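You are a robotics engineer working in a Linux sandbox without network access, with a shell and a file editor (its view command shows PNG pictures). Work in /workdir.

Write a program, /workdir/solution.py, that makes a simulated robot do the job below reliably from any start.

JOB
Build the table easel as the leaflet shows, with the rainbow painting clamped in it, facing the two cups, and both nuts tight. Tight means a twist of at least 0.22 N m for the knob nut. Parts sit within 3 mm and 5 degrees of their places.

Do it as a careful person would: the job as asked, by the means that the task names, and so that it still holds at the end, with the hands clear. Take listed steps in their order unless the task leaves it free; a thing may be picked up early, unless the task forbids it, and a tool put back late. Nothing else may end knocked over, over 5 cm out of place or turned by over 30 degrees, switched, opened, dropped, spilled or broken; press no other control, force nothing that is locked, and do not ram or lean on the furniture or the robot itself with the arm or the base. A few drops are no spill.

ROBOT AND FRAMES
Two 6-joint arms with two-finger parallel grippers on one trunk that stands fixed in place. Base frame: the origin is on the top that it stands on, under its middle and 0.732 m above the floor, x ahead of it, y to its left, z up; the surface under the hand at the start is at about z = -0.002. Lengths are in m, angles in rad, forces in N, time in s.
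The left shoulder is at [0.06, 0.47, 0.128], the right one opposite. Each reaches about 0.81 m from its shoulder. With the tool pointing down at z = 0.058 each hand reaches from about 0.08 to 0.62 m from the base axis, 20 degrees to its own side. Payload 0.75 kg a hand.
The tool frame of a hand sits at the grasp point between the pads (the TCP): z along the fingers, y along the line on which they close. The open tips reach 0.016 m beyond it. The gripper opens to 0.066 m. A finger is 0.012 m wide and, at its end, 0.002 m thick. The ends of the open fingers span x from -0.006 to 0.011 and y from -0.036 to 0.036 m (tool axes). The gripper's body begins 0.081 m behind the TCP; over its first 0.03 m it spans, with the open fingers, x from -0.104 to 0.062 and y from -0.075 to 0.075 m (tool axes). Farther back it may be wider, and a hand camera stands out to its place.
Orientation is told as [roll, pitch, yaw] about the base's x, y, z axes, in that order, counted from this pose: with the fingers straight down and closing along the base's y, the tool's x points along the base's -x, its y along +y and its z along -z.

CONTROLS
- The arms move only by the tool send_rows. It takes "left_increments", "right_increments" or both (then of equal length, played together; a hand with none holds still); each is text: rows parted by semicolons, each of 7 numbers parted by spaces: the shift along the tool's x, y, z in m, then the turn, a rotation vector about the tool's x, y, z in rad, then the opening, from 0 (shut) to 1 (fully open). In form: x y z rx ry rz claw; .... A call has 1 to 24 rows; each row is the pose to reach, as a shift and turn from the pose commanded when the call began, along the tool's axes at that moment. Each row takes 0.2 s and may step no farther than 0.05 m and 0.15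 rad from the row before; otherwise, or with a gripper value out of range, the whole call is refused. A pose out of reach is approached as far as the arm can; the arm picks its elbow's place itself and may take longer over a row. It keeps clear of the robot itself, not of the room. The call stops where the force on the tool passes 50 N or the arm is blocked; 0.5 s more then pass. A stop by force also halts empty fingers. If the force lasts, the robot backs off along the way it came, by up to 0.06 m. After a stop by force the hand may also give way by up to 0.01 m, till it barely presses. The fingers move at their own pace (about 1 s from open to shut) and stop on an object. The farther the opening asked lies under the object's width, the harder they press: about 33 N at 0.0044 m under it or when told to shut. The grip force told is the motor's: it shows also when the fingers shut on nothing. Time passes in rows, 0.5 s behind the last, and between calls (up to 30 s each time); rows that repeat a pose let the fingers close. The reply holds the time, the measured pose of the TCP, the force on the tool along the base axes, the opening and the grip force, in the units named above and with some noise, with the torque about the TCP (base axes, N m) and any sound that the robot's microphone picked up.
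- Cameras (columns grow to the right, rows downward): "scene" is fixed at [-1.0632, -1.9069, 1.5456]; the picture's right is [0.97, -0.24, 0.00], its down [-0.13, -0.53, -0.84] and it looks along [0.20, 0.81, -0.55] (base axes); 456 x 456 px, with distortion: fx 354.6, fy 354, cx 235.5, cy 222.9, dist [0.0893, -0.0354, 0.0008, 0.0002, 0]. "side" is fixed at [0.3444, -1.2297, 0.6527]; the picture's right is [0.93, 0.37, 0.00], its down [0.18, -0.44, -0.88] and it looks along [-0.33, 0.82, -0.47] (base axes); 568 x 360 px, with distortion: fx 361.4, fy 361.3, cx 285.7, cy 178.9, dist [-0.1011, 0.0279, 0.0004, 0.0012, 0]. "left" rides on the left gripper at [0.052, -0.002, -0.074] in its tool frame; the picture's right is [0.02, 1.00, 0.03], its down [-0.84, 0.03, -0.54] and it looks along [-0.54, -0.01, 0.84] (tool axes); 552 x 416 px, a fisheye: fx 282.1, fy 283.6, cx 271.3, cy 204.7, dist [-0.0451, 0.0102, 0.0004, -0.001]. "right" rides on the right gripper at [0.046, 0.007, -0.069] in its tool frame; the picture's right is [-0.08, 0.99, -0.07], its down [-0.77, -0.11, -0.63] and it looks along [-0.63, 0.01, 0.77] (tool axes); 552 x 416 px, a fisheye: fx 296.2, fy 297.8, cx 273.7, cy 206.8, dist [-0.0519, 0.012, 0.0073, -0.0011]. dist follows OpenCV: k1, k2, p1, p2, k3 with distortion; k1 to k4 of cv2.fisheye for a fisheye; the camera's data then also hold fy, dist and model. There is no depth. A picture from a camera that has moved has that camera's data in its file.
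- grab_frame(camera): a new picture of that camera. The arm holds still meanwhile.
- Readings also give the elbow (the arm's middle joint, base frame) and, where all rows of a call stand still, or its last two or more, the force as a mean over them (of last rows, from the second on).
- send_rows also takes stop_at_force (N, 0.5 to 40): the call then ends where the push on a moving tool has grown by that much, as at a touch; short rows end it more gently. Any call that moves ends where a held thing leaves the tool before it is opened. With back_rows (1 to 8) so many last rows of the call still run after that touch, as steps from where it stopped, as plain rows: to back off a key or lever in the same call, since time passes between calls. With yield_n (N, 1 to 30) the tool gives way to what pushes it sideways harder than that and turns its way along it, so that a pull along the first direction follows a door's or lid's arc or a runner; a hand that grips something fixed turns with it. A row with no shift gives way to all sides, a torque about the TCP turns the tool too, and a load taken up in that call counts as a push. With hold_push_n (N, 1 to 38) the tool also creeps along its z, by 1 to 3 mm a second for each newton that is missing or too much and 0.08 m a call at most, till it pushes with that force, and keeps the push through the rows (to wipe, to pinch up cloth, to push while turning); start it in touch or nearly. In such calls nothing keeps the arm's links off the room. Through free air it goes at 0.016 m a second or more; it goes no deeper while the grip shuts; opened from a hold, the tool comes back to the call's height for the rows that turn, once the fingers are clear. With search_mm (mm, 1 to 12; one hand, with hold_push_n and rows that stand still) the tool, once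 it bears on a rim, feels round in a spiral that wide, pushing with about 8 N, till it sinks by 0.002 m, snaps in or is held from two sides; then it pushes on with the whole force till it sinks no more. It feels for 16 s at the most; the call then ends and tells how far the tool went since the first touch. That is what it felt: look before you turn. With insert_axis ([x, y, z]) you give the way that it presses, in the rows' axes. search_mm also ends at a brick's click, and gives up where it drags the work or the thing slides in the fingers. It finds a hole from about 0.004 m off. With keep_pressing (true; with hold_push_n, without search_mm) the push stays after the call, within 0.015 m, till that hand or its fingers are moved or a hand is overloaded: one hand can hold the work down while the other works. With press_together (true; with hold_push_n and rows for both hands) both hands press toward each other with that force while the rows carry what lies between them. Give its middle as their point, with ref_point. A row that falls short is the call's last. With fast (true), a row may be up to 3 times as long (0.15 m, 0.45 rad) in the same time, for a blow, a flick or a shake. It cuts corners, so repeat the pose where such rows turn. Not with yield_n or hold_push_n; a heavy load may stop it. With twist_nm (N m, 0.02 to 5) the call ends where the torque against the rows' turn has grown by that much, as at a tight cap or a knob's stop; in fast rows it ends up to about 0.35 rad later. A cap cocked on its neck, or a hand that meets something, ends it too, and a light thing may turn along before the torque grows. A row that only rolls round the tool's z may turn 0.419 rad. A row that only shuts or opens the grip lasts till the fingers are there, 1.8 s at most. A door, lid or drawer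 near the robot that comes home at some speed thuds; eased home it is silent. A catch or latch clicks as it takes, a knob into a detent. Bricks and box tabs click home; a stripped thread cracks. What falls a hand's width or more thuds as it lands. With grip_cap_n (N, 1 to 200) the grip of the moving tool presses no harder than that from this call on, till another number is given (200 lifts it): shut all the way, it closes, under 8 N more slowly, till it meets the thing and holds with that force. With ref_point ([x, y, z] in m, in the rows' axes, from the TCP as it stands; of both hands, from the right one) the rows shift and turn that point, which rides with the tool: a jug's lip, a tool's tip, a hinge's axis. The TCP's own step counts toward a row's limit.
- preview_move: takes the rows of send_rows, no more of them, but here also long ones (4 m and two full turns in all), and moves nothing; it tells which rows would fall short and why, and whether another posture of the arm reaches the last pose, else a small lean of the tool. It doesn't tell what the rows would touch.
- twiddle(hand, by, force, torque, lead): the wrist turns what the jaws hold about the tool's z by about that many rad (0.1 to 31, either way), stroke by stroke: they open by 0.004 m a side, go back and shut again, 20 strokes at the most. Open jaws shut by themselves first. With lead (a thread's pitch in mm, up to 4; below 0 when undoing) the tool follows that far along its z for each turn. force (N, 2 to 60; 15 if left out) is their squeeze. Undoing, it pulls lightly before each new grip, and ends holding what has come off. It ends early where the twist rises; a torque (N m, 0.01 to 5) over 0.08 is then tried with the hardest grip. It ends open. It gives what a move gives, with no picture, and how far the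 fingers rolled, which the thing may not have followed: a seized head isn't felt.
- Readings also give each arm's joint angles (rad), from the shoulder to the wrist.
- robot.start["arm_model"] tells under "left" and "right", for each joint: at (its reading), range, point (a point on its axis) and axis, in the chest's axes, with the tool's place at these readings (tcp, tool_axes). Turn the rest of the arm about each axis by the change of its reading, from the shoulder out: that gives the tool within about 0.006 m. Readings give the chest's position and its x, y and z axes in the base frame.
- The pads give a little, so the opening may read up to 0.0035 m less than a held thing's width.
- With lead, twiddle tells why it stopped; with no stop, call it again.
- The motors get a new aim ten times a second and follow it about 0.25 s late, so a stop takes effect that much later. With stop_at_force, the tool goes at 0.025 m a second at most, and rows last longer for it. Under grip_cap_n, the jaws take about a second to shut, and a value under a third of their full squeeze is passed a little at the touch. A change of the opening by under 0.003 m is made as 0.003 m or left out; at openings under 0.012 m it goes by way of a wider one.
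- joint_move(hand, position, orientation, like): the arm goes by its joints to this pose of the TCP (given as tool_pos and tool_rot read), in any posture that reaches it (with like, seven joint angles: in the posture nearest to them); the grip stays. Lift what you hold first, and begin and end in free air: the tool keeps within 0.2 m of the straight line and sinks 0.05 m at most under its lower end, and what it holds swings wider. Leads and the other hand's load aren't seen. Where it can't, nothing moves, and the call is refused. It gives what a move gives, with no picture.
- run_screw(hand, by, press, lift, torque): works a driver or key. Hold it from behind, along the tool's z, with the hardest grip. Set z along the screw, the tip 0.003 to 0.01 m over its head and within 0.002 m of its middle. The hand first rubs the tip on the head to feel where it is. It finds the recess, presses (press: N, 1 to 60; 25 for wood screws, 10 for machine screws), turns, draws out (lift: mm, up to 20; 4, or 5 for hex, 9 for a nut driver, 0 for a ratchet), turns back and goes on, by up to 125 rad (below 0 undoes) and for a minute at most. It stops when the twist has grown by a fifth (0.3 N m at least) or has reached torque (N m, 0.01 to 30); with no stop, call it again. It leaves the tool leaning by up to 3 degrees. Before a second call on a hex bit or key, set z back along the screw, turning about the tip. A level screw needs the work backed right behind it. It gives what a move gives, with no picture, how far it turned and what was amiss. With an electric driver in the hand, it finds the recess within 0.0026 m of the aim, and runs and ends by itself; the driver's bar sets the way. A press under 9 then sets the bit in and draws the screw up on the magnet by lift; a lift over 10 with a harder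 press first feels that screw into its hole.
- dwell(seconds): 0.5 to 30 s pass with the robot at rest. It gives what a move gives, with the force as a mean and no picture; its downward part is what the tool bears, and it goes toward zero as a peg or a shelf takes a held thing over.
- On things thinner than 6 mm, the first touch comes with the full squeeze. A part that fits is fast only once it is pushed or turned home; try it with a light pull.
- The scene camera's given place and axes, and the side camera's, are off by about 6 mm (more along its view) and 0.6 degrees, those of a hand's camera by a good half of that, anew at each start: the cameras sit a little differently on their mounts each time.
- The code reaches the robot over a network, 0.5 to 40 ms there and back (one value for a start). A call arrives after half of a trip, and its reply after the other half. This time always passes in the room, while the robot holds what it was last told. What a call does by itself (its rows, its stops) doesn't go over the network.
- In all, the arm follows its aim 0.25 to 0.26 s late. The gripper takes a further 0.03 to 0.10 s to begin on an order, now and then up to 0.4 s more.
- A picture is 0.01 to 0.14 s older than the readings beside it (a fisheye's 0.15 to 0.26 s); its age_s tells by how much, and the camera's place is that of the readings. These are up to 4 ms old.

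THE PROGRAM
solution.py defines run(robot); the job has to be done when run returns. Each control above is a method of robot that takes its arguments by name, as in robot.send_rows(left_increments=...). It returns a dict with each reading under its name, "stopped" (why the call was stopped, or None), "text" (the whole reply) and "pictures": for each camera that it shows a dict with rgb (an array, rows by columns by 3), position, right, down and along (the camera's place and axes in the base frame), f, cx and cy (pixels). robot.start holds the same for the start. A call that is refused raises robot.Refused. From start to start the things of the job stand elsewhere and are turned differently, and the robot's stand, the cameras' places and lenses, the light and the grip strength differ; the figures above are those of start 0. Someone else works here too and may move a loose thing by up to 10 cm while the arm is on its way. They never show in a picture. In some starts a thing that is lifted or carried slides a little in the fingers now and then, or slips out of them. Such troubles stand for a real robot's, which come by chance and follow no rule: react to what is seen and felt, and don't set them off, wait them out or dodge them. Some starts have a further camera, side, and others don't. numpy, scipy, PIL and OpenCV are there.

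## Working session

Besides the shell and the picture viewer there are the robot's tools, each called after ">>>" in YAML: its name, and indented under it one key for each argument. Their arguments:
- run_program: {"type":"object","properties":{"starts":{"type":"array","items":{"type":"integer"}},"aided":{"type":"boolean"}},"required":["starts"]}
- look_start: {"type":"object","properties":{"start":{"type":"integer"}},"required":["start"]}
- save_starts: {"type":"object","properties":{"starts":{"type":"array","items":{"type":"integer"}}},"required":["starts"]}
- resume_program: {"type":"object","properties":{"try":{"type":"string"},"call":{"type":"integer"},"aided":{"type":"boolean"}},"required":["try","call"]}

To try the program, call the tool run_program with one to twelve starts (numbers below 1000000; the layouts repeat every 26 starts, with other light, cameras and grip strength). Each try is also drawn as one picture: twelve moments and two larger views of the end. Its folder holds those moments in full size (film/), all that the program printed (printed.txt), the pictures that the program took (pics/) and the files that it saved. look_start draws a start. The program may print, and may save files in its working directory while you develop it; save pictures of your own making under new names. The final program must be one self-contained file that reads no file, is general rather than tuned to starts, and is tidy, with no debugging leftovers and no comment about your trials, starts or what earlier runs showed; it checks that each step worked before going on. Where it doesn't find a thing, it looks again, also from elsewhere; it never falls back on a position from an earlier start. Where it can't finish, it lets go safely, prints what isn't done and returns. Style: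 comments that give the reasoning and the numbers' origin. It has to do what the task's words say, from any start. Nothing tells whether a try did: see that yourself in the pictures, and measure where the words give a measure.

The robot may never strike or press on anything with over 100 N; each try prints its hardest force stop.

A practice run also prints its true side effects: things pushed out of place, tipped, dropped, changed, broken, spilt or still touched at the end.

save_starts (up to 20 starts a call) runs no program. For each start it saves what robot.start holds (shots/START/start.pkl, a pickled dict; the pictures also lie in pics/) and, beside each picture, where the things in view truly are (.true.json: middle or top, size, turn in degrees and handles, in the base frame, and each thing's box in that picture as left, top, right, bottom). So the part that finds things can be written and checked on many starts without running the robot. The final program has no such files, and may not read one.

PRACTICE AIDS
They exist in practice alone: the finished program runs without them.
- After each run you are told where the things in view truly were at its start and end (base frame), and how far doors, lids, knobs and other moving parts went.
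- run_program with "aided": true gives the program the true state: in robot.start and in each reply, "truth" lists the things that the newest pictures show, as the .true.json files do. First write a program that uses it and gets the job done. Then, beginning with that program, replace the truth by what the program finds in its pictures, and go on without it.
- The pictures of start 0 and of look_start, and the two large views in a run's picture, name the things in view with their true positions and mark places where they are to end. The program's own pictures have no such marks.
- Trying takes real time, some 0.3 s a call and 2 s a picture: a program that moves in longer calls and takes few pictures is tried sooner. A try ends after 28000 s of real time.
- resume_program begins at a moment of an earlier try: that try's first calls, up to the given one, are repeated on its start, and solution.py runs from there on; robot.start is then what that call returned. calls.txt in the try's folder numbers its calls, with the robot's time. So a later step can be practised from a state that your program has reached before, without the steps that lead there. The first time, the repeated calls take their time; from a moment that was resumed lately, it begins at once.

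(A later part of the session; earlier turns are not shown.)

```bash
cd /workdir && wc -l src/* && ls tools exp
```

```text
   133 src/a_geom.py
    83 src/b_kin.py
   141 src/c_solids.py
    65 src/d_parts.py
   208 src/e_belief.py
   334 src/f_vision.py
   208 src/g_find.py
   185 src/h_arm.py
   126 src/i_space.py
   291 src/j_plan.py
   165 src/k_look.py
   203 src/l_hand.py
   292 src/m_job.py
  2434 total
exp:
cal4.py
common.py
e1.py
e2.py
e3.py
e4.py
e5.py
e6.py
j1.py
j2.py
j3.py
j4.py
j5.py
j6.py
old_kin.py
one.py
phys.py
s1.py

tools:
basepath.py
build.py
dev.py
dims.py
ed.py
hooks.py
lay.py
lg
lgs
lq
mk.sh
mo.py
off.py
py
res
score.py
sheet.py
truth.py
view.py
why.py
why_grasp.py
```

```bash
cd /workdir && cat src/a_geom.py src/b_kin.py src/c_solids.py src/d_parts.py
```

```text
import copy
import itertools
import math
from functools import cached_property, lru_cache, partial

import cv2
import numpy as np
from scipy import ndimage
from scipy.spatial import ConvexHull
from scipy.spatial.distance import cdist
from scipy.spatial.transform import Rotation

# ----------------------------------------------------------------------------
# Poses (4 x 4 matrices)
# ----------------------------------------------------------------------------

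X, Y, Z = np.eye(3)
MM = 1e-3
DEG = math.pi / 180


def unit(v):
    v = np.asarray(v, float)
    return v / np.maximum(np.linalg.norm(v, axis=-1, keepdims=True), 1e-12)


def norm(v):
    return float(np.linalg.norm(v))


def rot(vector):
    return cv2.Rodrigues(np.asarray(vector, float))[0]


def rots(vectors):
    return Rotation.from_rotvec(vectors).as_matrix()


def rotvec(R):
    return Rotation.from_matrix(R[:3, :3]).as_rotvec()


def pose(R=None, p=None):
    T = np.eye(4)
    if R is not None:
        T[:3, :3] = R
    if p is not None:
        T[:3, 3] = p
    return T


def shift(x=0.0, y=0.0, z=0.0):
    return pose(p=(x, y, z))


def turn(vector):
    return pose(rot(vector))


def inv(T):
    return pose(T[:3, :3].T, -T[:3, :3].T @ T[:3, 3])


def apply(T, points):
    return np.asarray(points, float) @ T[:3, :3].T + T[:3, 3]


def moved(T, by):
    """T shifted along the base axes."""
    return pose(T[:3, :3], T[:3, 3] + by)


def gap(A, B):
    """Shift and turn (base axes) that lead from A to B."""
    return np.r_[B[:3, 3] - A[:3, 3], rotvec(B[:3, :3] @ A[:3, :3].T)]


def nudged(T, step):
    """T after a shift and a turn about its own origin, both in base axes."""
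    return pose(rot(step[3:]) @ T[:3, :3], T[:3, 3] + step[:3])


def between(A, B, t):
    return nudged(A, gap(A, B) * t)


def wrap(angle):
    return (angle + math.pi) % (2 * math.pi) - math.pi


def heading(v):
    return math.atan2(v[1], v[0])


def frame(z, x):
    """Rotation with this z axis, and its x axis as near to x as can be."""
    z = unit(z)
    y = unit(np.cross(z, x))
    return np.column_stack([np.cross(y, z), y, z])


def twists(T):
    """6 x 6: small shifts and turns along T's own axes, as twists about the origin."""
    R = T[:3, :3]
    return np.block([[R, np.cross(T[:3, 3], R.T).T], [0 * R, R]])


def spread(mm, degrees, at=np.eye(4)):
    """Covariance of a pose that is this unsure along and about the axes of a frame."""
    J = twists(at) * np.r_[np.ones(3) * mm * MM, np.ones(3) * degrees * DEG]
    return J @ J.T


def seek(cost, guesses, scatter, random):
    """Random search for the least cost: keep the best guesses, scatter ever more closely about them."""
    for share in np.geomspace(1, 0.1, 8):
        best = guesses[np.argsort(cost(guesses))[:60]]
        guesses = np.vstack([best, np.repeat(best, 25, 0) + share * random.normal(0, scatter, (25 * len(best), len(scatter)))])
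    return guesses[cost(guesses).argmin()]


TOOL_DOWN = np.diag([-1.0, 1.0, -1.0])   # the pose that roll, pitch and yaw count from


def from_rpy(rpy):
    return Rotation.from_euler("xyz", rpy).as_matrix() @ TOOL_DOWN


def to_rpy(T):
    R = T[:3, :3] @ TOOL_DOWN
    yaw = math.atan2(R[1, 0], R[0, 0])
    R = rot(-yaw * Z) @ R
    return [math.atan2(-R[1, 2], R[1, 1]), math.atan2(-R[2, 0], R[0, 0]), yaw]


# ----------------------------------------------------------------------------
# Kinematics
# ----------------------------------------------------------------------------

class Kinematics:
    """Closed-form model of one arm, measured off robot.start["arm_model"].

    Angles q are the six true joints, all counted as on the right arm (the left
    is its mirror image): waist, shoulder, elbow, forearm roll, wrist pitch, roll.
    """

    JOINTS = [0, 1, 3, 4, 5, 6]          # the third of the seven readings is rigid

    def __init__(self, model, chest):
        point, axis = np.array(model["point"]), np.array(model["axis"])
        mirror = np.sign(axis[0, 2])
        self.sign = np.array([mirror, 1, 1, mirror, 1, mirror])
        self.shoulder = point[1] + chest
        upper, fore = point[3] - point[1], point[5] - point[3]
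        self.upper, self.fore = norm(upper), norm(fore)
        self.hand = norm(model["tcp"] - point[5])
        self.low, self.high = np.array(model["range"])[self.JOINTS].T
        q = self.from_reading(model["at"])
        out = np.array([math.cos(q[0]), math.sin(q[0]), 0])
        self.bend = math.atan2(upper @ out, upper[2]) - q[1]    # the upper arm is cranked

    def from_reading(self, angles):
        return np.array(angles)[self.JOINTS] * self.sign

    def to_reading(self, q):
        return np.insert(q * self.sign, 2, 0.0).tolist()

    def chain(self, q):
        """Tool pose, elbow, wrist and the six axes, for one posture or a stack of them."""
        def about(axis, angle):
            return rots(np.multiply.outer(angle, axis))

        q = np.asarray(q).T
        waist = about(Z, q[0])
        elbow = self.shoulder + waist @ about(Y, q[1] + self.bend) @ Z * self.upper
        fore = waist @ about(Y, q[1] + q[2])
        wrist = elbow + fore @ Z * self.fore
        rolled = fore @ about(Z, q[3])
        R = rolled @ about(Y, q[4]) @ about(Z, q[5])
        T = np.zeros(R.shape[:-2] + (4, 4))
        T[..., :3, :3], T[..., :3, 3], T[..., 3, 3] = R, wrist + R @ Z * self.hand, 1
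        return T, elbow, wrist, [waist @ Z, waist @ Y, waist @ Y, fore @ Z, rolled @ Y, R @ Z]

    def forward(self, q):
        return self.chain(q)[0]

    def joint_twists(self, q):
        """6 x 6: what a small turn of each joint does, as a twist about the origin."""
        _, elbow, wrist, axes = self.chain(q)
        points = [self.shoulder, self.shoulder, elbow, wrist, wrist, wrist]
        return np.c_[np.cross(points, axes), axes].T

    def elbow_room(self, T):
        """Below zero where the robot may refuse to bring the hand this near to its own foot (mapped with preview_move)."""
        return np.linalg.norm(T[..., :3, 3] - 0.08 * T[..., :3, 2] - self.shoulder + 0.09 * Z, axis=-1) - 0.215

    def solve(self, T, offset=0.0):
        """Joint angles (elbow up, wrist bent forward) for one pose or a stack of them, and the margin in rad
        to the nearest limit; the margin is below zero out of reach. The limits shift with the joints' offset."""
        R = T[..., :3, :3]
        w = T[..., :3, 3] - self.hand * R[..., 2] - self.shoulder
        waist = np.arctan2(w[..., 1], w[..., 0])
        out = np.hypot(w[..., 0], w[..., 1])
        cosine = (out ** 2 + w[..., 2] ** 2 - self.upper ** 2 - self.fore ** 2) / (2 * self.upper * self.fore)
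        fold = np.arccos(np.clip(cosine, -1, 1))
        lean = np.arctan2(out, w[..., 2]) - np.arctan2(self.fore * np.sin(fold), self.upper + self.fore * np.cos(fold))
        cw, sw, cf, sf = np.cos(waist), np.sin(waist), np.cos(lean + fold), np.sin(lean + fold)
        fore = np.stack([np.stack([cw * cf, sw * cf, -sf], -1), np.stack([-sw, cw, 0 * sw], -1),
                         np.stack([cw * sf, sw * sf, cf], -1)], -2)
        W = fore @ R
        q = np.stack([waist, lean - self.bend, fold + self.bend, np.arctan2(W[..., 1, 2], W[..., 0, 2]),
                      np.arccos(np.clip(W[..., 2, 2], -1, 1)), np.arctan2(W[..., 2, 1], -W[..., 2, 0])], -1)
        margin = np.minimum(q - offset - self.low, self.high + offset - q).min(-1)
        # With the arm or the wrist nearly straight, small moves need large joint turns: limits too.
        margin = np.minimum(margin, (q[..., 4] - 0.15) / 2)
        return q, np.minimum(margin, np.where(cosine < 1, (fold - 0.15) / 2, 0.925 - cosine))


# ----------------------------------------------------------------------------
# Shapes: convex solids less convex holes
# ----------------------------------------------------------------------------

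NOTHING, WOOD, BROWN, RED, BLACK, STEEL, YELLOW, BLUE, PALE, MIRROR, GLARE = range(11)


class Solid:
    """The convex hull of corners given in mm."""

    def __init__(self, corners, stuff=NOTHING):
        self.corners = np.array(corners, float) * MM
        self.planes = np.unique(ConvexHull(self.corners).equations.round(7) + 0.0, axis=0)
        self.low, self.high = self.corners.min(0), self.corners.max(0)
        self.stuff = stuff

    def distance(self, points):
        """Below zero inside; outside, a lower bound of the true distance."""
        beyond = np.linalg.norm(points - np.clip(points, self.low, self.high), axis=-1)
        planar = (points @ self.planes[:, :3].T + self.planes[:, 3]).max(-1)
        return np.where(beyond > 0, np.maximum(beyond, planar), planar)

    def edges(self):
        """Both ends and both face normals of each edge."""
        on = abs(self.corners @ self.planes[:, :3].T + self.planes[:, 3]) < 1e-6
        for i, j in zip(*np.nonzero(np.triu(on.T.astype(int) @ on == 2, 1))):
            yield *self.corners[on[:, i] & on[:, j]], self.planes[[i, j], :3]


def box(x, y, z, stuff=NOTHING):
    """Each side is a range, or a half width about zero."""
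    return Solid(list(itertools.product(*[(-s, s) if np.isscalar(s) else s for s in (x, y, z)])), stuff)


def rod(centre, rings, stuff=NOTHING, axis=2, sides=20):
    """A turned shape: rings of (place along the axis, radius) about centre."""
    a = np.arange(sides) * 2 * math.pi / sides
    grow = 2 / (1 + math.cos(math.pi / sides))      # the polygon straddles the circle
    points = np.vstack([np.c_[grow * r * np.cos(a), grow * r * np.sin(a), 0 * a + h] for h, r in rings])
    return Solid(np.roll(points, axis + 1, 1) + centre, stuff)


class Shape:
    def __init__(self, solids, holes=(), step=2 * MM):
        self.solids, self.holes = list(solids), list(holes)
        self.corners = np.vstack([s.corners for s in solids])
        self.low, self.high = self.corners.min(0), self.corners.max(0)
        self.middle, self.radius = (self.low + self.high) / 2, norm(self.high - self.low) / 2
        self.stuffs = np.array([s.stuff for s in solids])
        self._sample_edges(step)
        rim = np.vstack([self.corners, self.points])
        self.sparse = rim[np.unique((rim // (10 * MM)), axis=0, return_index=True)[1]]

    def distance(self, points):
        """Distance to the solids, holes ignored."""
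        return np.min([s.distance(points) for s in self.solids], 0)

    def holds(self, points):
        inside = self.distance(points) < 0
        for hole in self.holes:
            inside &= hole.distance(points) > 0
        return inside

    def _sample_edges(self, step):
        """Points on the convex edges: where just one of the four quarters round an edge is filled."""
        points, along, faces = [], [], []
        for solid in self.solids + self.holes:
            for a, b, normals in solid.edges():
                n = max(1, round(norm(b - a) / step))
                points.append(a + np.outer((np.arange(n) + 0.5) / n, b - a))
                along.append(np.tile(unit(b - a), (n, 1)))
                faces.append(np.tile(normals, (n, 1, 1)))
        points, along, faces = np.vstack(points), np.vstack(along), np.vstack(faces)
        signs = np.array([[1, 1], [1, -1], [-1, 1], [-1, -1]])
        ways = np.linalg.pinv(faces)
        filled = np.array([self.holds(points + 0.05 * MM * unit(ways @ s)) for s in signs])
        keep = filled.sum(0) == 1
        self.points, self.along = points[keep], along[keep]
        self.faces = (-faces * signs[filled.argmax(0)][:, :, None])[keep]

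    def cast(self, origin, rays):
        """First hit of each ray: distance, stuff, face normal, and whether it is a hole's wall."""
        def span(solid):
            speed = rays @ solid.planes[:, :3].T
            at = -(solid.planes[:, :3] @ origin + solid.planes[:, 3]) / np.where(speed == 0, 1e-12, speed)
            enter, leave = np.where(speed < 0, at, -np.inf), np.where(speed < 0, np.inf, at)
            return enter.max(1), leave.min(1), solid.planes[enter.argmax(1), :3], -solid.planes[leave.argmin(1), :3]

        n = len(rays)
        depth, stuff, normal, sunk = np.full(n, np.inf), np.zeros(n, int), np.zeros((n, 3)), np.zeros(n, bool)
        holes = [span(hole) for hole in self.holes]
        for solid in self.solids:
            enter, leave, face, _ = span(solid)
            wall = np.zeros(n, bool)
            for first, last, _, inner in holes:
                through = (first - 1e-5 < enter) & (enter < last) & (first < last)
                enter, face[through] = np.where(through, last, enter), inner[through]
                wall |= through
            hit = (enter < leave - 1e-5) & (enter > 0) & (enter < depth)
            depth[hit], stuff[hit], normal[hit], sunk[hit] = enter[hit], solid.stuff, face[hit], wall[hit]
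        return depth, stuff, normal, sunk


class Body:
    """A shape at a pose and size."""

    def __init__(self, shape, T, size=1.0):
        self.shape, self.T, self.size = shape, T, size

    def world(self, points):
        return apply(self.T, np.asarray(points) * self.size)

    def local(self, points):
        return (points - self.T[:3, 3]) @ self.T[:3, :3] / self.size

    @property
    def middle(self):
        return self.world(self.shape.middle)

    def distance(self, points):
        return self.shape.distance(self.local(points)) * self.size


def cast(bodies, origin, rays):
    """Shape.cast over several bodies; also tells which body was hit (-1: none)."""
    n = len(rays)
    depth, stuff, normal = np.full(n, np.inf), np.zeros(n, int), np.zeros((n, 3))
    sunk, which = np.zeros(n, bool), np.full(n, -1)
    for i, body in enumerate(bodies):
        start, ways = body.local(origin), rays @ body.T[:3, :3] + 1e-12
        a, b = (body.shape.low - start) / ways, (body.shape.high - start) / ways
        near = np.flatnonzero(np.maximum(np.minimum(a, b).max(1), 0) <= np.maximum(a, b).min(1))
        if len(near):
            d, s, f, w = body.shape.cast(start, ways[near])
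            first = d * body.size < depth[near]
            k = near[first]
            depth[k], stuff[k], sunk[k], which[k] = d[first] * body.size, s[first], w[first], i
            normal[k] = f[first] @ body.T[:3, :3].T
    return depth, stuff, normal, sunk, which


# ----------------------------------------------------------------------------
# The kit and the gripper. Sizes in mm, measured in close-up pictures; the whole
# kit is scaled by one factor that is estimated along with everything else.
# Easel axes: x along the rails, the cups toward -y, z up.
# ----------------------------------------------------------------------------

POSTS = (-62, 62)          # the uprights' places along every rail
BEAM_TOP, SOCKET_FLOOR = 36, 6
SHOULDER, STUD_TIP, PEG_HOLE = 225, 254, 69      # along an upright, from its foot
THREAD, PITCH = 7, 1       # a nut slips on till it is this far from home, and is turned the rest of the way
RECESSES, RECESS_FLOOR, TRAY_TOP = ((-40, -78), (40, -78)), 6, 14


def slots(half_x, half_y, z):
    return [box((x - half_x, x + half_x), half_y, z) for x in POSTS]


def tapered(rings, stuff):
    """A bar along z through rings of (z, half width in x, half width in y)."""
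    return Solid([(a * x, b * y, z) for z, x, y in rings for a in (-1, 1) for b in (-1, 1)], stuff)


BASE = Shape([box(100, 30, (0, BEAM_TOP), WOOD), box(78.5, (-108, -30), (0, TRAY_TOP), WOOD),
              box((-100, -78.5), (-112, 70), (0, 20), WOOD), box((78.5, 100), (-112, 70), (0, 20), WOOD)],
             slots(10.4, 7.4, (SOCKET_FLOOR, BEAM_TOP))
             + [rod((x, y, 0), [(RECESS_FLOOR, 19), (TRAY_TOP, 19)], sides=32) for x, y in RECESSES])
UPRIGHT = Shape([tapered([(0, 8, 5), (2, 10, 7), (SHOULDER - 5, 10, 7), (SHOULDER, 7, 4.5)], WOOD),
                 rod(0, [(SHOULDER, 2.9), (STUD_TIP - 3, 2.9), (STUD_TIP, 0.8)], STEEL)],
                [rod((0, 0, PEG_HOLE), [(-10, 3), (10, 3)], axis=0)])
FOOT_RAIL = Shape([box(84, 16, 8, BROWN)], slots(10.9, 7.9, 8))
PEG = Shape([rod(0, [(-24, 7.4), (-23.5, 7.9), (0, 7.9)], BROWN), rod(0, [(0, 2.5), (17, 2.5), (19, 1.7)], YELLOW)])
LEDGE = Shape([box(84, (-11, 14), (0, 32), WOOD), box(84, (-40, -11), (0, 14), WOOD),
               box(84, (-40, -29), (14, 21), WOOD)], slots(10.5, 7.5, (0, 32)))
PAINTING = Shape([box(63.5, 7.8, 51, BLACK), box(63.5, (7.8, 8), 51, PALE), box(63.5, (-8, -7.8), (34, 51), BLACK)]
                 + [box(x, (-8, -7.8), (-51, 34), hue)
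                    for x, hue in (((-63.5, -21), YELLOW), ((-21, 25), RED), ((25, 63.5), BLUE))])
CLAMP_BAR = Shape([box(84, (-40, 14), (0, 12), RED), box(30, (-40, -35), (-10, 0), RED)], slots(11, 8, (0, 12)))
HEAD_RAIL = Shape([box(80, 13, 6, WOOD)], [rod((x, 0, 0), [(-6, 4.3), (6, 4.3)]) for x in POSTS])
NUT = Shape([rod(0, [(-3, 15.2), (7, 15.2)], BLACK, sides=36), rod(0, [(-7, 6.5), (-3, 6.5)], BLACK)],
            [rod(0, [(-7, 3.2), (7, 3.2)])])
CUP = Shape([rod(0, [(0, 18), (30, 18)], MIRROR, sides=36)], [rod(0, [(2, 17.2), (30, 17.2)], sides=36)])

# The leaflet leans back by 30 degrees from its front edge and shows drawings in four columns and three rows.
LEAFLET = Shape([Solid([(x, y, z) for x in (-212, 212) for y, z in ((0, 0), (152, 268), (162, 268), (196, 0))], PALE)])
DRAWING_COLUMNS, DRAWING_HEIGHTS = np.array([-150, -50, 50, 150]) * MM, np.array([42, 116, 181]) * MM

# A finger as rings of (z, x from, x to, y from, y to) in tool axes, y counted from its pad.
FINGER = np.array([(16, -1, 10.5, -0.5, 2), (-20, -14.5, 17, 3, 18), (-45, -24, 28, 5, 28),
                   (-73, -30, 24, 7, 31)]) * MM
FINGER_EDGES = np.array([[(10, 0, 15.3), (-0.5, 0, 15.3)], [(-0.5, 0, 15.3), (-26.2, 7.1, -55)],
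                         [(19.6, 21.5, -34), (10, -0.3, 15.3)]]) * MM    # its outline as its camera sees it
PAD = np.array([4, 0, 9]) * MM       # the fingers toe in, so they touch near their tips
TIP = np.array([4.5, 0, 16]) * MM

# The same and the rest of the hand as balls (x, y, z, radius), for keeping clear of things.
FINGER_BALLS = np.array([(0.5, 1.3, 14.5, 1.5), (8.5, 1.3, 14.5, 1.5), (-1, 3, 9, 2.6), (8.5, 3, 9, 2.6),
                         (-3, 5, 2, 4), (8, 5, 2, 4), (-6, 8, -8, 6), (8.5, 8, -8, 6), (-9, 11, -20, 8.5),
                         (9, 11, -20, 8.5), (-13, 15, -36, 11.5), (12, 15, -36, 11.5),
                         (-13, 19, -56, 14), (13, 19, -56, 14)]) * MM
HAND_BALLS = np.array([(x, y, -86, 16) for x in (-9, 9) for y in np.linspace(-64, 64, 8)]
                      + [(0, 0, -116, 26), (0, 0, -150, 32), (0, 0, -188, 37), (-34, 0, -100, 16),
                         (-42, 0, -124, 18), (-68, 0, -122, 20), (32, 0, -85, 7)]
                      + [(x, y, z, 15) for x, z in ((-76, -116), (-98, -109), (-102, -127)) for y in (-11, 11)]) * MM
```

```bash
cd /workdir && cat src/e_belief.py src/g_find.py
```

```text
# ----------------------------------------------------------------------------
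# What is known: one Kalman filter over the arms' errors, the kit's size and all poses.
# Its frame is the base frame, levelled and lowered so that z = 0 is the table's top.
# ----------------------------------------------------------------------------

class Belief:
    def __init__(self):
        self.cov, self.members = np.zeros((0, 0)), []
        self.stand = Numbers(self, [0, 0, 6 * MM, 0.002, 0.002, 0])     # "up to about 1 cm higher or lower"
        self.growth = Numbers(self, [0.045])                            # sizes differ "by some percent"
        self.things, self.fixed = [], []

    @property
    def size(self):
        return 1 + self.growth.value[0]

    def enrol(self, member, n):
        member.index = len(self.cov) + np.arange(n)
        self.cov = np.pad(self.cov, (0, n))
        self.members.append(member)

    def loosen(self, member, cov, keep=1.0):
        """Add doubt about a member; with keep = 0 all that was known of it goes first."""
        self.cov[:, member.index] *= keep
        self.cov[member.index] *= np.reshape(keep, (-1, 1))
        self.cov[np.ix_(member.index, member.index)] += cov

    def row(self, *terms):
        """A Jacobian over the whole state from (member, block) pairs."""
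        J = np.zeros((len(terms[0][1]), len(self.cov)))
        for member, block in terms:
            J[:, member.index] += block
        return J

    def learn(self, A, information, pull):
        """Kalman update by a measurement of A x, given in information form."""
        across = self.cov @ A.T
        gain = across @ np.linalg.inv(np.eye(len(A)) + information @ A @ across)
        self.cov = self.cov - gain @ information @ across.T
        self.cov = (self.cov + self.cov.T) / 2
        step = gain @ pull
        for member in self.members:
            member.correct(step[member.index])

    def save(self):
        return self.cov.copy(), [dict(vars(member)) for member in self.members]

    def restore(self, saved):
        self.cov = saved[0].copy()
        for member, state in zip(self.members, saved[1]):
            vars(member).update(state)

    def bodies(self, but=()):
        return self.fixed + [thing.body for thing in self.things if thing.known and thing not in but]


class Numbers:
    def __init__(self, belief, sigma):
        self.sigma, self.value = np.array(sigma, float), np.zeros(len(sigma))
        belief.enrol(self, len(sigma))
        belief.loosen(self, np.diag(self.sigma ** 2))

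    def correct(self, step):
        self.value = self.value + step

    @property
    def T(self):
        return small(self.value)


def small(step):
    return pose(rot(step[3:6]), step[:3])


class Thing:
    """A rigid thing. Its pose is kept against its parent: the table (None), a hand or a seat."""

    def __init__(self, belief, name, shape, growth=None):
        self.belief, self.name, self.shape = belief, name, shape
        self.growth = growth or belief.growth
        self.parent, self.value, self.known = None, np.eye(4), False
        belief.enrol(self, 6)
        belief.things.append(self)

    def correct(self, step):
        self.value = self.value @ small(step)

    @property
    def T(self):
        return self.value if self.parent is None else self.parent.T @ self.value

    @property
    def body(self):
        return Body(self.shape, self.T, 1 + self.growth.value[0])

    def jacobian(self):
        J = self.belief.row((self, twists(self.T)))
        return J if self.parent is None else J + self.parent.jacobian()

    def put(self, T, cov, parent=None):
        """Start afresh at this pose; cov is in the thing's own axes."""
        self.parent, self.known = parent, True
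        self.value = T if parent is None else inv(parent.T) @ T
        self.belief.loosen(self, cov, keep=0)

    def relabel(self, same):
        """Count the thing's axes anew, after a turn that leaves it the same."""
        cov, J = self.belief.cov, twists(inv(same))
        cov[self.index] = J @ cov[self.index]
        cov[:, self.index] = cov[:, self.index] @ J.T
        self.value = self.value @ same

    def level(self, T=None):
        """A frame at the thing's middle with the table's axes, told in the thing's own."""
        return pose((self.T if T is None else T)[:3, :3].T, self.shape.middle)

    def may_have_moved(self, mm, degrees):
        """A loose thing slides on the table, a held one between the pads; a fitted one may shift any way."""
        if self.parent is None:
            doubt = spread((mm, mm, 0), (0, 0, degrees), self.level())
        elif isinstance(self.parent, ArmModel):
            doubt = spread((mm, 0, mm), (degrees / 6, degrees, degrees / 10), inv(self.value) @ shift(*PAD))
        else:
            doubt = spread(mm / 2, degrees / 2, self.level())
        self.belief.loosen(self, doubt)


class ArmModel:
    """Where an arm truly is, given what its motors read."""

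    def __init__(self, belief, start, side):
        self.belief, self.side = belief, side
        self.kin = Kinematics(start["arm_model"][side], np.array(start["chest position"]))
        # Most of the "2 to 6 degrees" is a steady offset of each joint, largest at the wrist.
        self.offset = Numbers(belief, [0.025, 0.02, 0.02, 0.06, 0.04, 0.07])
        self.sag = Numbers(belief, [0, 0.02, 0.03, 0.03, 0.03, 0])       # rad per m of lever under gravity
        self.foot = Numbers(belief, [1.5 * MM] * 3 + [0.004, 0.004, 0])
        self.bracket = Numbers(belief, [3 * MM] * 3 + [0.004] * 3)
        self.drift = Numbers(belief, [0.001] * 3 + [0.002] * 3)          # the rest; it changes with posture
        self.tick = Numbers(belief, [0.0006] * 6)                        # readings come in steps of 0.0015 rad
        self.q = self.drift.q = self.kin.from_reading(start[side + "_joint angles"])
        self.width = start[side + "_width"]
        camera = start["pictures"][side]
        axes = Rotation.from_matrix(np.column_stack([camera["right"], camera["down"], camera["along"]]))
        read = pose(from_rpy(start[side + "_tool_rot"]), start[side + "_tool_pos"])
        self.told_mount = inv(read) @ pose(axes.as_matrix(), camera["position"])

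    @property
    def mount(self):
        return self.told_mount @ self.bracket.T

    @property
    def root(self):
        shoulder = shift(*self.kin.shoulder)
        return self.belief.stand.T @ shoulder @ self.foot.T @ inv(shoulder)

    def levers(self, q):
        """Each joint's lever to a weight in the hand."""
        J = self.kin.joint_twists(q)
        return -J[2] - np.cross(J[3:].T, apply(self.kin.forward(q), -0.1 * Z))[:, 2]

    def error(self, q):
        return self.offset.value + self.sag.value * self.levers(q) + self.drift.value + self.tick.value

    def true_pose(self, q):
        return self.root @ self.kin.forward(q + self.error(q))

    @property
    def T(self):
        return self.true_pose(self.q)

    @property
    def posture(self):
        return self.q + self.error(self.q)

    def postures(self, T):
        """True joint angles for true poses, and their margin to the limits."""
        return self.kin.solve(inv(self.root) @ T, self.offset.value)

    def jacobian(self, q=None):
        q = self.q if q is None else q
        J = self.kin.joint_twists(q + self.error(q))
        return self.belief.row((self.belief.stand, np.eye(6)), (self.foot, twists(shift(*self.kin.shoulder))),
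                               (self.offset, J), (self.sag, J * self.levers(q)), (self.drift, J), (self.tick, J))

    def assume(self, q):
        """Forget as much of the passing errors as going to this reading changes."""
        for numbers, keep in ((self.tick, 1.0 * (abs(q - self.drift.q) < 5e-4)),
                              (self.drift, math.exp(-norm(q - self.drift.q) / 0.7))):
            numbers.value = numbers.value * keep
            self.belief.loosen(numbers, np.diag((1 - keep ** 2) * numbers.sigma ** 2), keep)
        self.drift.q = q

    def hand_balls(self, width):
        finger = FINGER_BALLS + [0, width / 2, 0, 0]
        camera = np.r_[apply(self.mount, -0.009 * Z), 0.013]
        return np.vstack([finger, finger * [1, -1, 1, 1], HAND_BALLS, camera])

    def balls(self, postures, width):
        """The whole arm as balls: centres for each true posture, and radii."""
        T, elbow, wrist, _ = self.kin.chain(np.atleast_2d(postures))
        hand = self.hand_balls(width)
        along = np.linspace(0, 0.9, 8)[:, None]
        centres = [hand[:, :3] @ T[:, :3, :3].transpose(0, 2, 1) + T[:, None, :3, 3]]
        centres += [elbow[:, None] + along * (end - elbow)[:, None] for end in (wrist, self.kin.shoulder)]
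        return apply(self.root, np.concatenate(centres, 1)), np.r_[hand[:, 3], [0.038] * 8, [0.06] * 8]


# ----------------------------------------------------------------------------
# Finding things on the table
# ----------------------------------------------------------------------------

class Rest:
    """A way for a shape to lie: which of its axes is up, and the mm between it and the table.

    rough says how unsure that is (mm of height, degrees of tilt); turns is how often its outline
    repeats in a full turn (0: it is round).
    """

    def __init__(self, shape, up=Z, lift=0, rough=(0.3, 0.3), turns=1):
        self.shape, self.rough, self.turns = shape, rough, turns
        self.R = frame(up, X if abs(up[0]) < 0.9 else Z).T
        self.lift = lift * MM - ((shape.corners - shape.middle) @ self.R[2]).min()
        # Its edges as seen from straight above: place, inward direction and material.
        tops = shape.faces @ self.R[2] > 0.05
        k = np.flatnonzero(tops.sum(1) == 1)
        inward = -unit(shape.faces[k, tops[k].argmin(1)] @ self.R.T * [1, 1, 0])
        to = shape.points[k] + 0.6 * MM * inward @ self.R - 99 * self.R[2]
        depth, stuff, _, _ = shape.cast(99 * self.R[2], unit(to))
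        shown = abs(depth - np.linalg.norm(to, axis=1)) < 4 * MM
        points, inward = (shape.points[k][shown] - shape.middle) @ self.R.T, inward[shown]
        J = np.c_[inward[:, :2], np.cross(points, inward)[:, 2] / shape.radius]
        share = np.sqrt(np.einsum("ni,ij,nj->n", J, np.linalg.inv(J.T @ J + np.eye(3)), J))
        k = np.searchsorted(np.cumsum(share) / share.sum(), (np.arange(48) + 0.5) / 48)
        self.points, self.stuff, self.ways = points[k], stuff[shown][k], np.arctan2(inward[k, 1], inward[k, 0])

    def at(self, xy, yaw, size):
        R = rot(yaw * Z) @ self.R
        return pose(R, np.r_[xy, self.lift * size] - R @ self.shape.middle * size)

    def put(self, thing, T, mm, degrees):
        doubt = (mm, mm, self.rough[0]), (self.rough[1], self.rough[1], degrees if self.turns else 0.1)
        thing.put(T, spread(*doubt, thing.level(T)))


class Chart:
    """Pictures laid over a grid on the table. What lies at the chosen height adds up; the rest smears out."""

    def __init__(self, pictures, low, high, cell=2.5 * MM):
        self.pictures, self.cell, self.layers = pictures, cell, {}
        self.grid = np.moveaxis(np.mgrid[low[0]:high[0]:cell, low[1]:high[1]:cell], 0, -1).astype(np.float32)

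    def views(self, height, slant=2.1):
        """For each picture: its pixel for each cell, the cells it shows from near enough, and their distance."""
        points = np.dstack([self.grid, np.full(self.grid.shape[:2], height)])
        for picture in self.pictures:
            pixels = picture.locate().project(points)
            far = np.linalg.norm(points - picture.eye, axis=2)
            shown = far < np.minimum(picture.sight[picture.cell(pixels)], slant * (picture.eye[2] - height))
            yield picture, pixels, shown, far[shown]

    def read(self, layer, points):
        """A layer's values under points; its rim goes on beyond the grid."""
        cells = np.clip((points[..., :2] - self.grid[0, 0]) / self.cell + 0.5, 0, np.array(layer.shape) - 1).astype(int)
        return layer[cells[..., 0], cells[..., 1]]

    def edges(self, stuff, height):
        """For 12 directions, 0 to 1 in each cell: is there an edge with the material on that side?"""
        if (stuff, height) not in self.layers:
            weights = np.ones(self.grid.shape[:2], np.float32)
            total = np.array([0.15 * weights] * 12)
            for picture, pixels, shown, far in self.views(height):
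                along_x, along_y = [g[shown] for g in np.gradient(pixels, axis=(0, 1))]
                cells, weight = picture.cell(pixels[shown]), far ** -3
                weights[shown] += weight
                for i, angle in enumerate(np.arange(12) * math.pi / 6):
                    tangent = math.cos(angle) * along_y - math.sin(angle) * along_x
                    way = np.round(np.arctan2(tangent[:, 0], -tangent[:, 1]) * 6 / math.pi).astype(int) % 12
                    off = picture.edge_distance(stuff)[(way, *cells)] * far / (4 * picture.focal[0] * 1.2 * self.cell)
                    total[i][shown] += weight / (1 + off ** 2)
            self.layers[stuff, height] = total / weights
        return self.layers[stuff, height]

    def candidates(self, rest, size, most):
        """The poses at which a resting shape's outline fits best, with their scores."""
        heights = np.round((rest.points[:, 2] + rest.lift) * size / (4 * MM)) * 4 * MM
        pad, (rows, columns) = int(rest.shape.radius * size / self.cell) + 1, self.grid.shape[:2]
        layers = {key: np.pad(self.edges(*key), ((0, 0), (pad, pad), (pad, pad))) for key in sorted(set(zip(rest.stuff, heights)))}
        yaws = np.arange(0, 2 * math.pi / rest.turns, min(0.2, 2.2 / pad)) if rest.turns else [0]
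        peaks = []
        for yaw in yaws:
            score = np.zeros((rows, columns), np.float32)
            places = np.round(rest.points @ rot(yaw * Z).T * size / self.cell).astype(int) + pad
            ways = np.round((rest.ways + yaw) * 6 / math.pi).astype(int) % 12
            for (i, j, _), way, *key in zip(places, ways, rest.stuff, heights):
                score += layers[tuple(key)][way, i:i + rows, j:j + columns]
            top = np.flatnonzero(score >= cv2.dilate(score, np.ones((9, 9))))
            peaks += [(score.flat[k] / len(ways), self.grid.reshape(-1, 2)[k], yaw)
                      for k in top[np.argsort(-score.flat[top])[:most]]]
        chosen = []
        for score, xy, yaw in sorted(peaks, key=lambda peak: -peak[0]):
            if len(chosen) < most and all(norm(xy - p) > 10 * self.cell or abs(wrap(yaw - a)) > 0.7 for _, p, a in chosen):
                chosen.append((score, xy, yaw))
        return [(score, rest, rest.at(xy, yaw, size)) for score, xy, yaw in chosen]


def prominence(picture, body):
    """How much of a body a picture shows, and how large."""
    points = body.world(body.shape.points[::len(body.shape.points) // 40])
    return picture.locate().shows(points).mean() ** 2 / norm(body.middle - picture.eye)


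def examine(thing, pictures, most=4):
    """Fit a thing in the pictures that show it best and learn from them. Tells, from 0 to 1, how well it fits."""
    found = total = 0.0
    for picture in sorted(pictures, key=lambda p: -prominence(p, thing.body))[:most]:
        fit = Fit(picture, thing)
        if fit.count >= 12:
            found, total = found + fit.count * fit.quality * fit.colour_match(), total + fit.count
            if found < 0.3 * total:
                break
            if fit.quality > 0.55:
                fit.accept()
    return found / (total + 8)


def choose(thing, candidates, pictures, mm=4, least=0.5):
    """Try the candidate poses in turn and keep the best, if it fits well enough."""
    belief = thing.belief
    before, best = belief.save(), (least, None)
    for score, rest, T in candidates:
        points = Body(thing.shape, T, belief.size).world(thing.shape.points[::5])
        if all((body.distance(points) < 0).mean() < 0.15 for body in belief.bodies(but=[thing])):
            rest.put(thing, T, mm, min(8, mm * MM / thing.shape.radius / DEG))
            quality = examine(thing, pictures)
            LOG(thing.name, "cand", round(float(score), 2), (apply(T, thing.shape.middle) * 1e3).round(), round(heading(T[:3, :3] @ rest.R[0]) / DEG), round(quality, 2), level=2)
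            if quality > best[0]:
                best = quality, belief.save()
            belief.restore(before)
    if best[1]:
        belief.restore(best[1])
    return best[0] if best[1] else 0


BENCH = (-0.05, -0.75), (0.76, 0.72)      # the part of the table that the hands can get at


def find_leaflets(pictures):
    """Leaflets are as pale as the room, so they are found by their pattern: drawings with white between them."""
    chart, layers = Chart(pictures, (0.1, -1.2), (1.1, 1.2), 8 * MM), []
    for height in DRAWING_HEIGHTS:
        total, count = np.zeros((2, *chart.grid.shape[:2]))
        for picture, pixels, shown, _ in chart.views(height, slant=6):
            total[shown] += picture.ink[picture.cell(pixels[shown])] - 0.5
            count += shown
        layers.append(cv2.GaussianBlur(total / (count + 0.3), (0, 0), 0.8))

    def score(guesses):
        x, y, yaw, size = guesses.T[..., None]
        total = 0
        for layer, height in zip(layers, DRAWING_HEIGHTS):
            u, v = size * np.add.outer([0, -0.043, 0.043], DRAWING_COLUMNS)[:, None], size * height * math.tan(30 * DEG)
            ink = chart.read(layer, np.stack([x + u * np.cos(yaw) - v * np.sin(yaw), y + u * np.sin(yaw) + v * np.cos(yaw)], -1))
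            total += (ink[0] - ink[1:].max(0)).mean(1) / len(layers)
        return total

    random, found = np.random.default_rng(0), []
    low, high = np.array([0.3, -1, -130 * DEG, 0.9]), np.array([0.85, 1, -50 * DEG, 1.1])     # facing the robot
    everywhere = random.uniform(low, high, (150000, 4))
    everywhere = everywhere[np.argsort(-np.concatenate([score(some) for some in np.split(everywhere, 15)]))]
    while len(everywhere):
        best = seek(lambda guesses: -score(guesses.clip(low, high)), everywhere[:100], (0.015, 0.015, 0.06, 0.03), random).clip(low, high)
        LOG("leaflet", score(best[None]), best)
        if score(best[None])[0] < 0.35:
            break
        x, y, yaw, size = best
        found.append(Body(LEAFLET, shift(x, y) @ turn(yaw * Z), size))
        everywhere = everywhere[abs(everywhere[:, 1] - y) > 0.42]
    return found


class Ground:
    """Where the table is bare, leaving the kit's parts aside: not under a board, a stand or a neighbour's things."""

    def __init__(self):
        self.chart = Chart([], *BENCH, 5 * MM)
        self.votes = np.zeros(self.chart.grid.shape[:2])
        self.room = self.clutter = self.votes + 1

    def update(self, pictures, bodies):
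        self.chart.pictures = pictures
        points = np.dstack([self.chart.grid, 0 * self.votes])
        for picture, pixels, shown, far in self.chart.views(0):
            light, rg, gb = [tone[picture.cell(pixels[shown])] for tone in picture.tones]
            bare = (light > -0.45) & (abs(rg) < 0.13) & (abs(rg + gb) < 0.17)
            open_view = cast(bodies, picture.eye, unit(points[shown] - picture.eye))[4] < 0
            # A board hides some bare table from each side, so one sight of the table outweighs two of a board.
            self.votes[shown] += open_view * np.where(bare, 2.5, -1) / far ** 2
        bare = self.votes > 0
        for body in bodies:
            if body.shape is not LEAFLET and abs(body.world(body.shape.corners)[:, 2].min()) < 2 * MM:
                bare |= (body.distance(points + 2 * MM * Z) < np.where(self.votes == 0, 25 * MM, 4 * MM))
        speck = np.ones((3, 3))
        taken = ndimage.binary_closing(ndimage.binary_opening(~bare, speck), speck, 2)
        self.room = ndimage.distance_transform_edt(~taken) * self.chart.cell
        self.clutter = ndimage.distance_transform_edt(~(taken & (self.votes < 0))) * self.chart.cell

    def room_at(self, points):
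        """Distance to the next spot that isn't known to be bare."""
        return self.chart.read(self.room, points)

    def clutter_at(self, points):
        """Distance to the next spot that is known not to be bare."""
        return self.chart.read(self.clutter, points)
```

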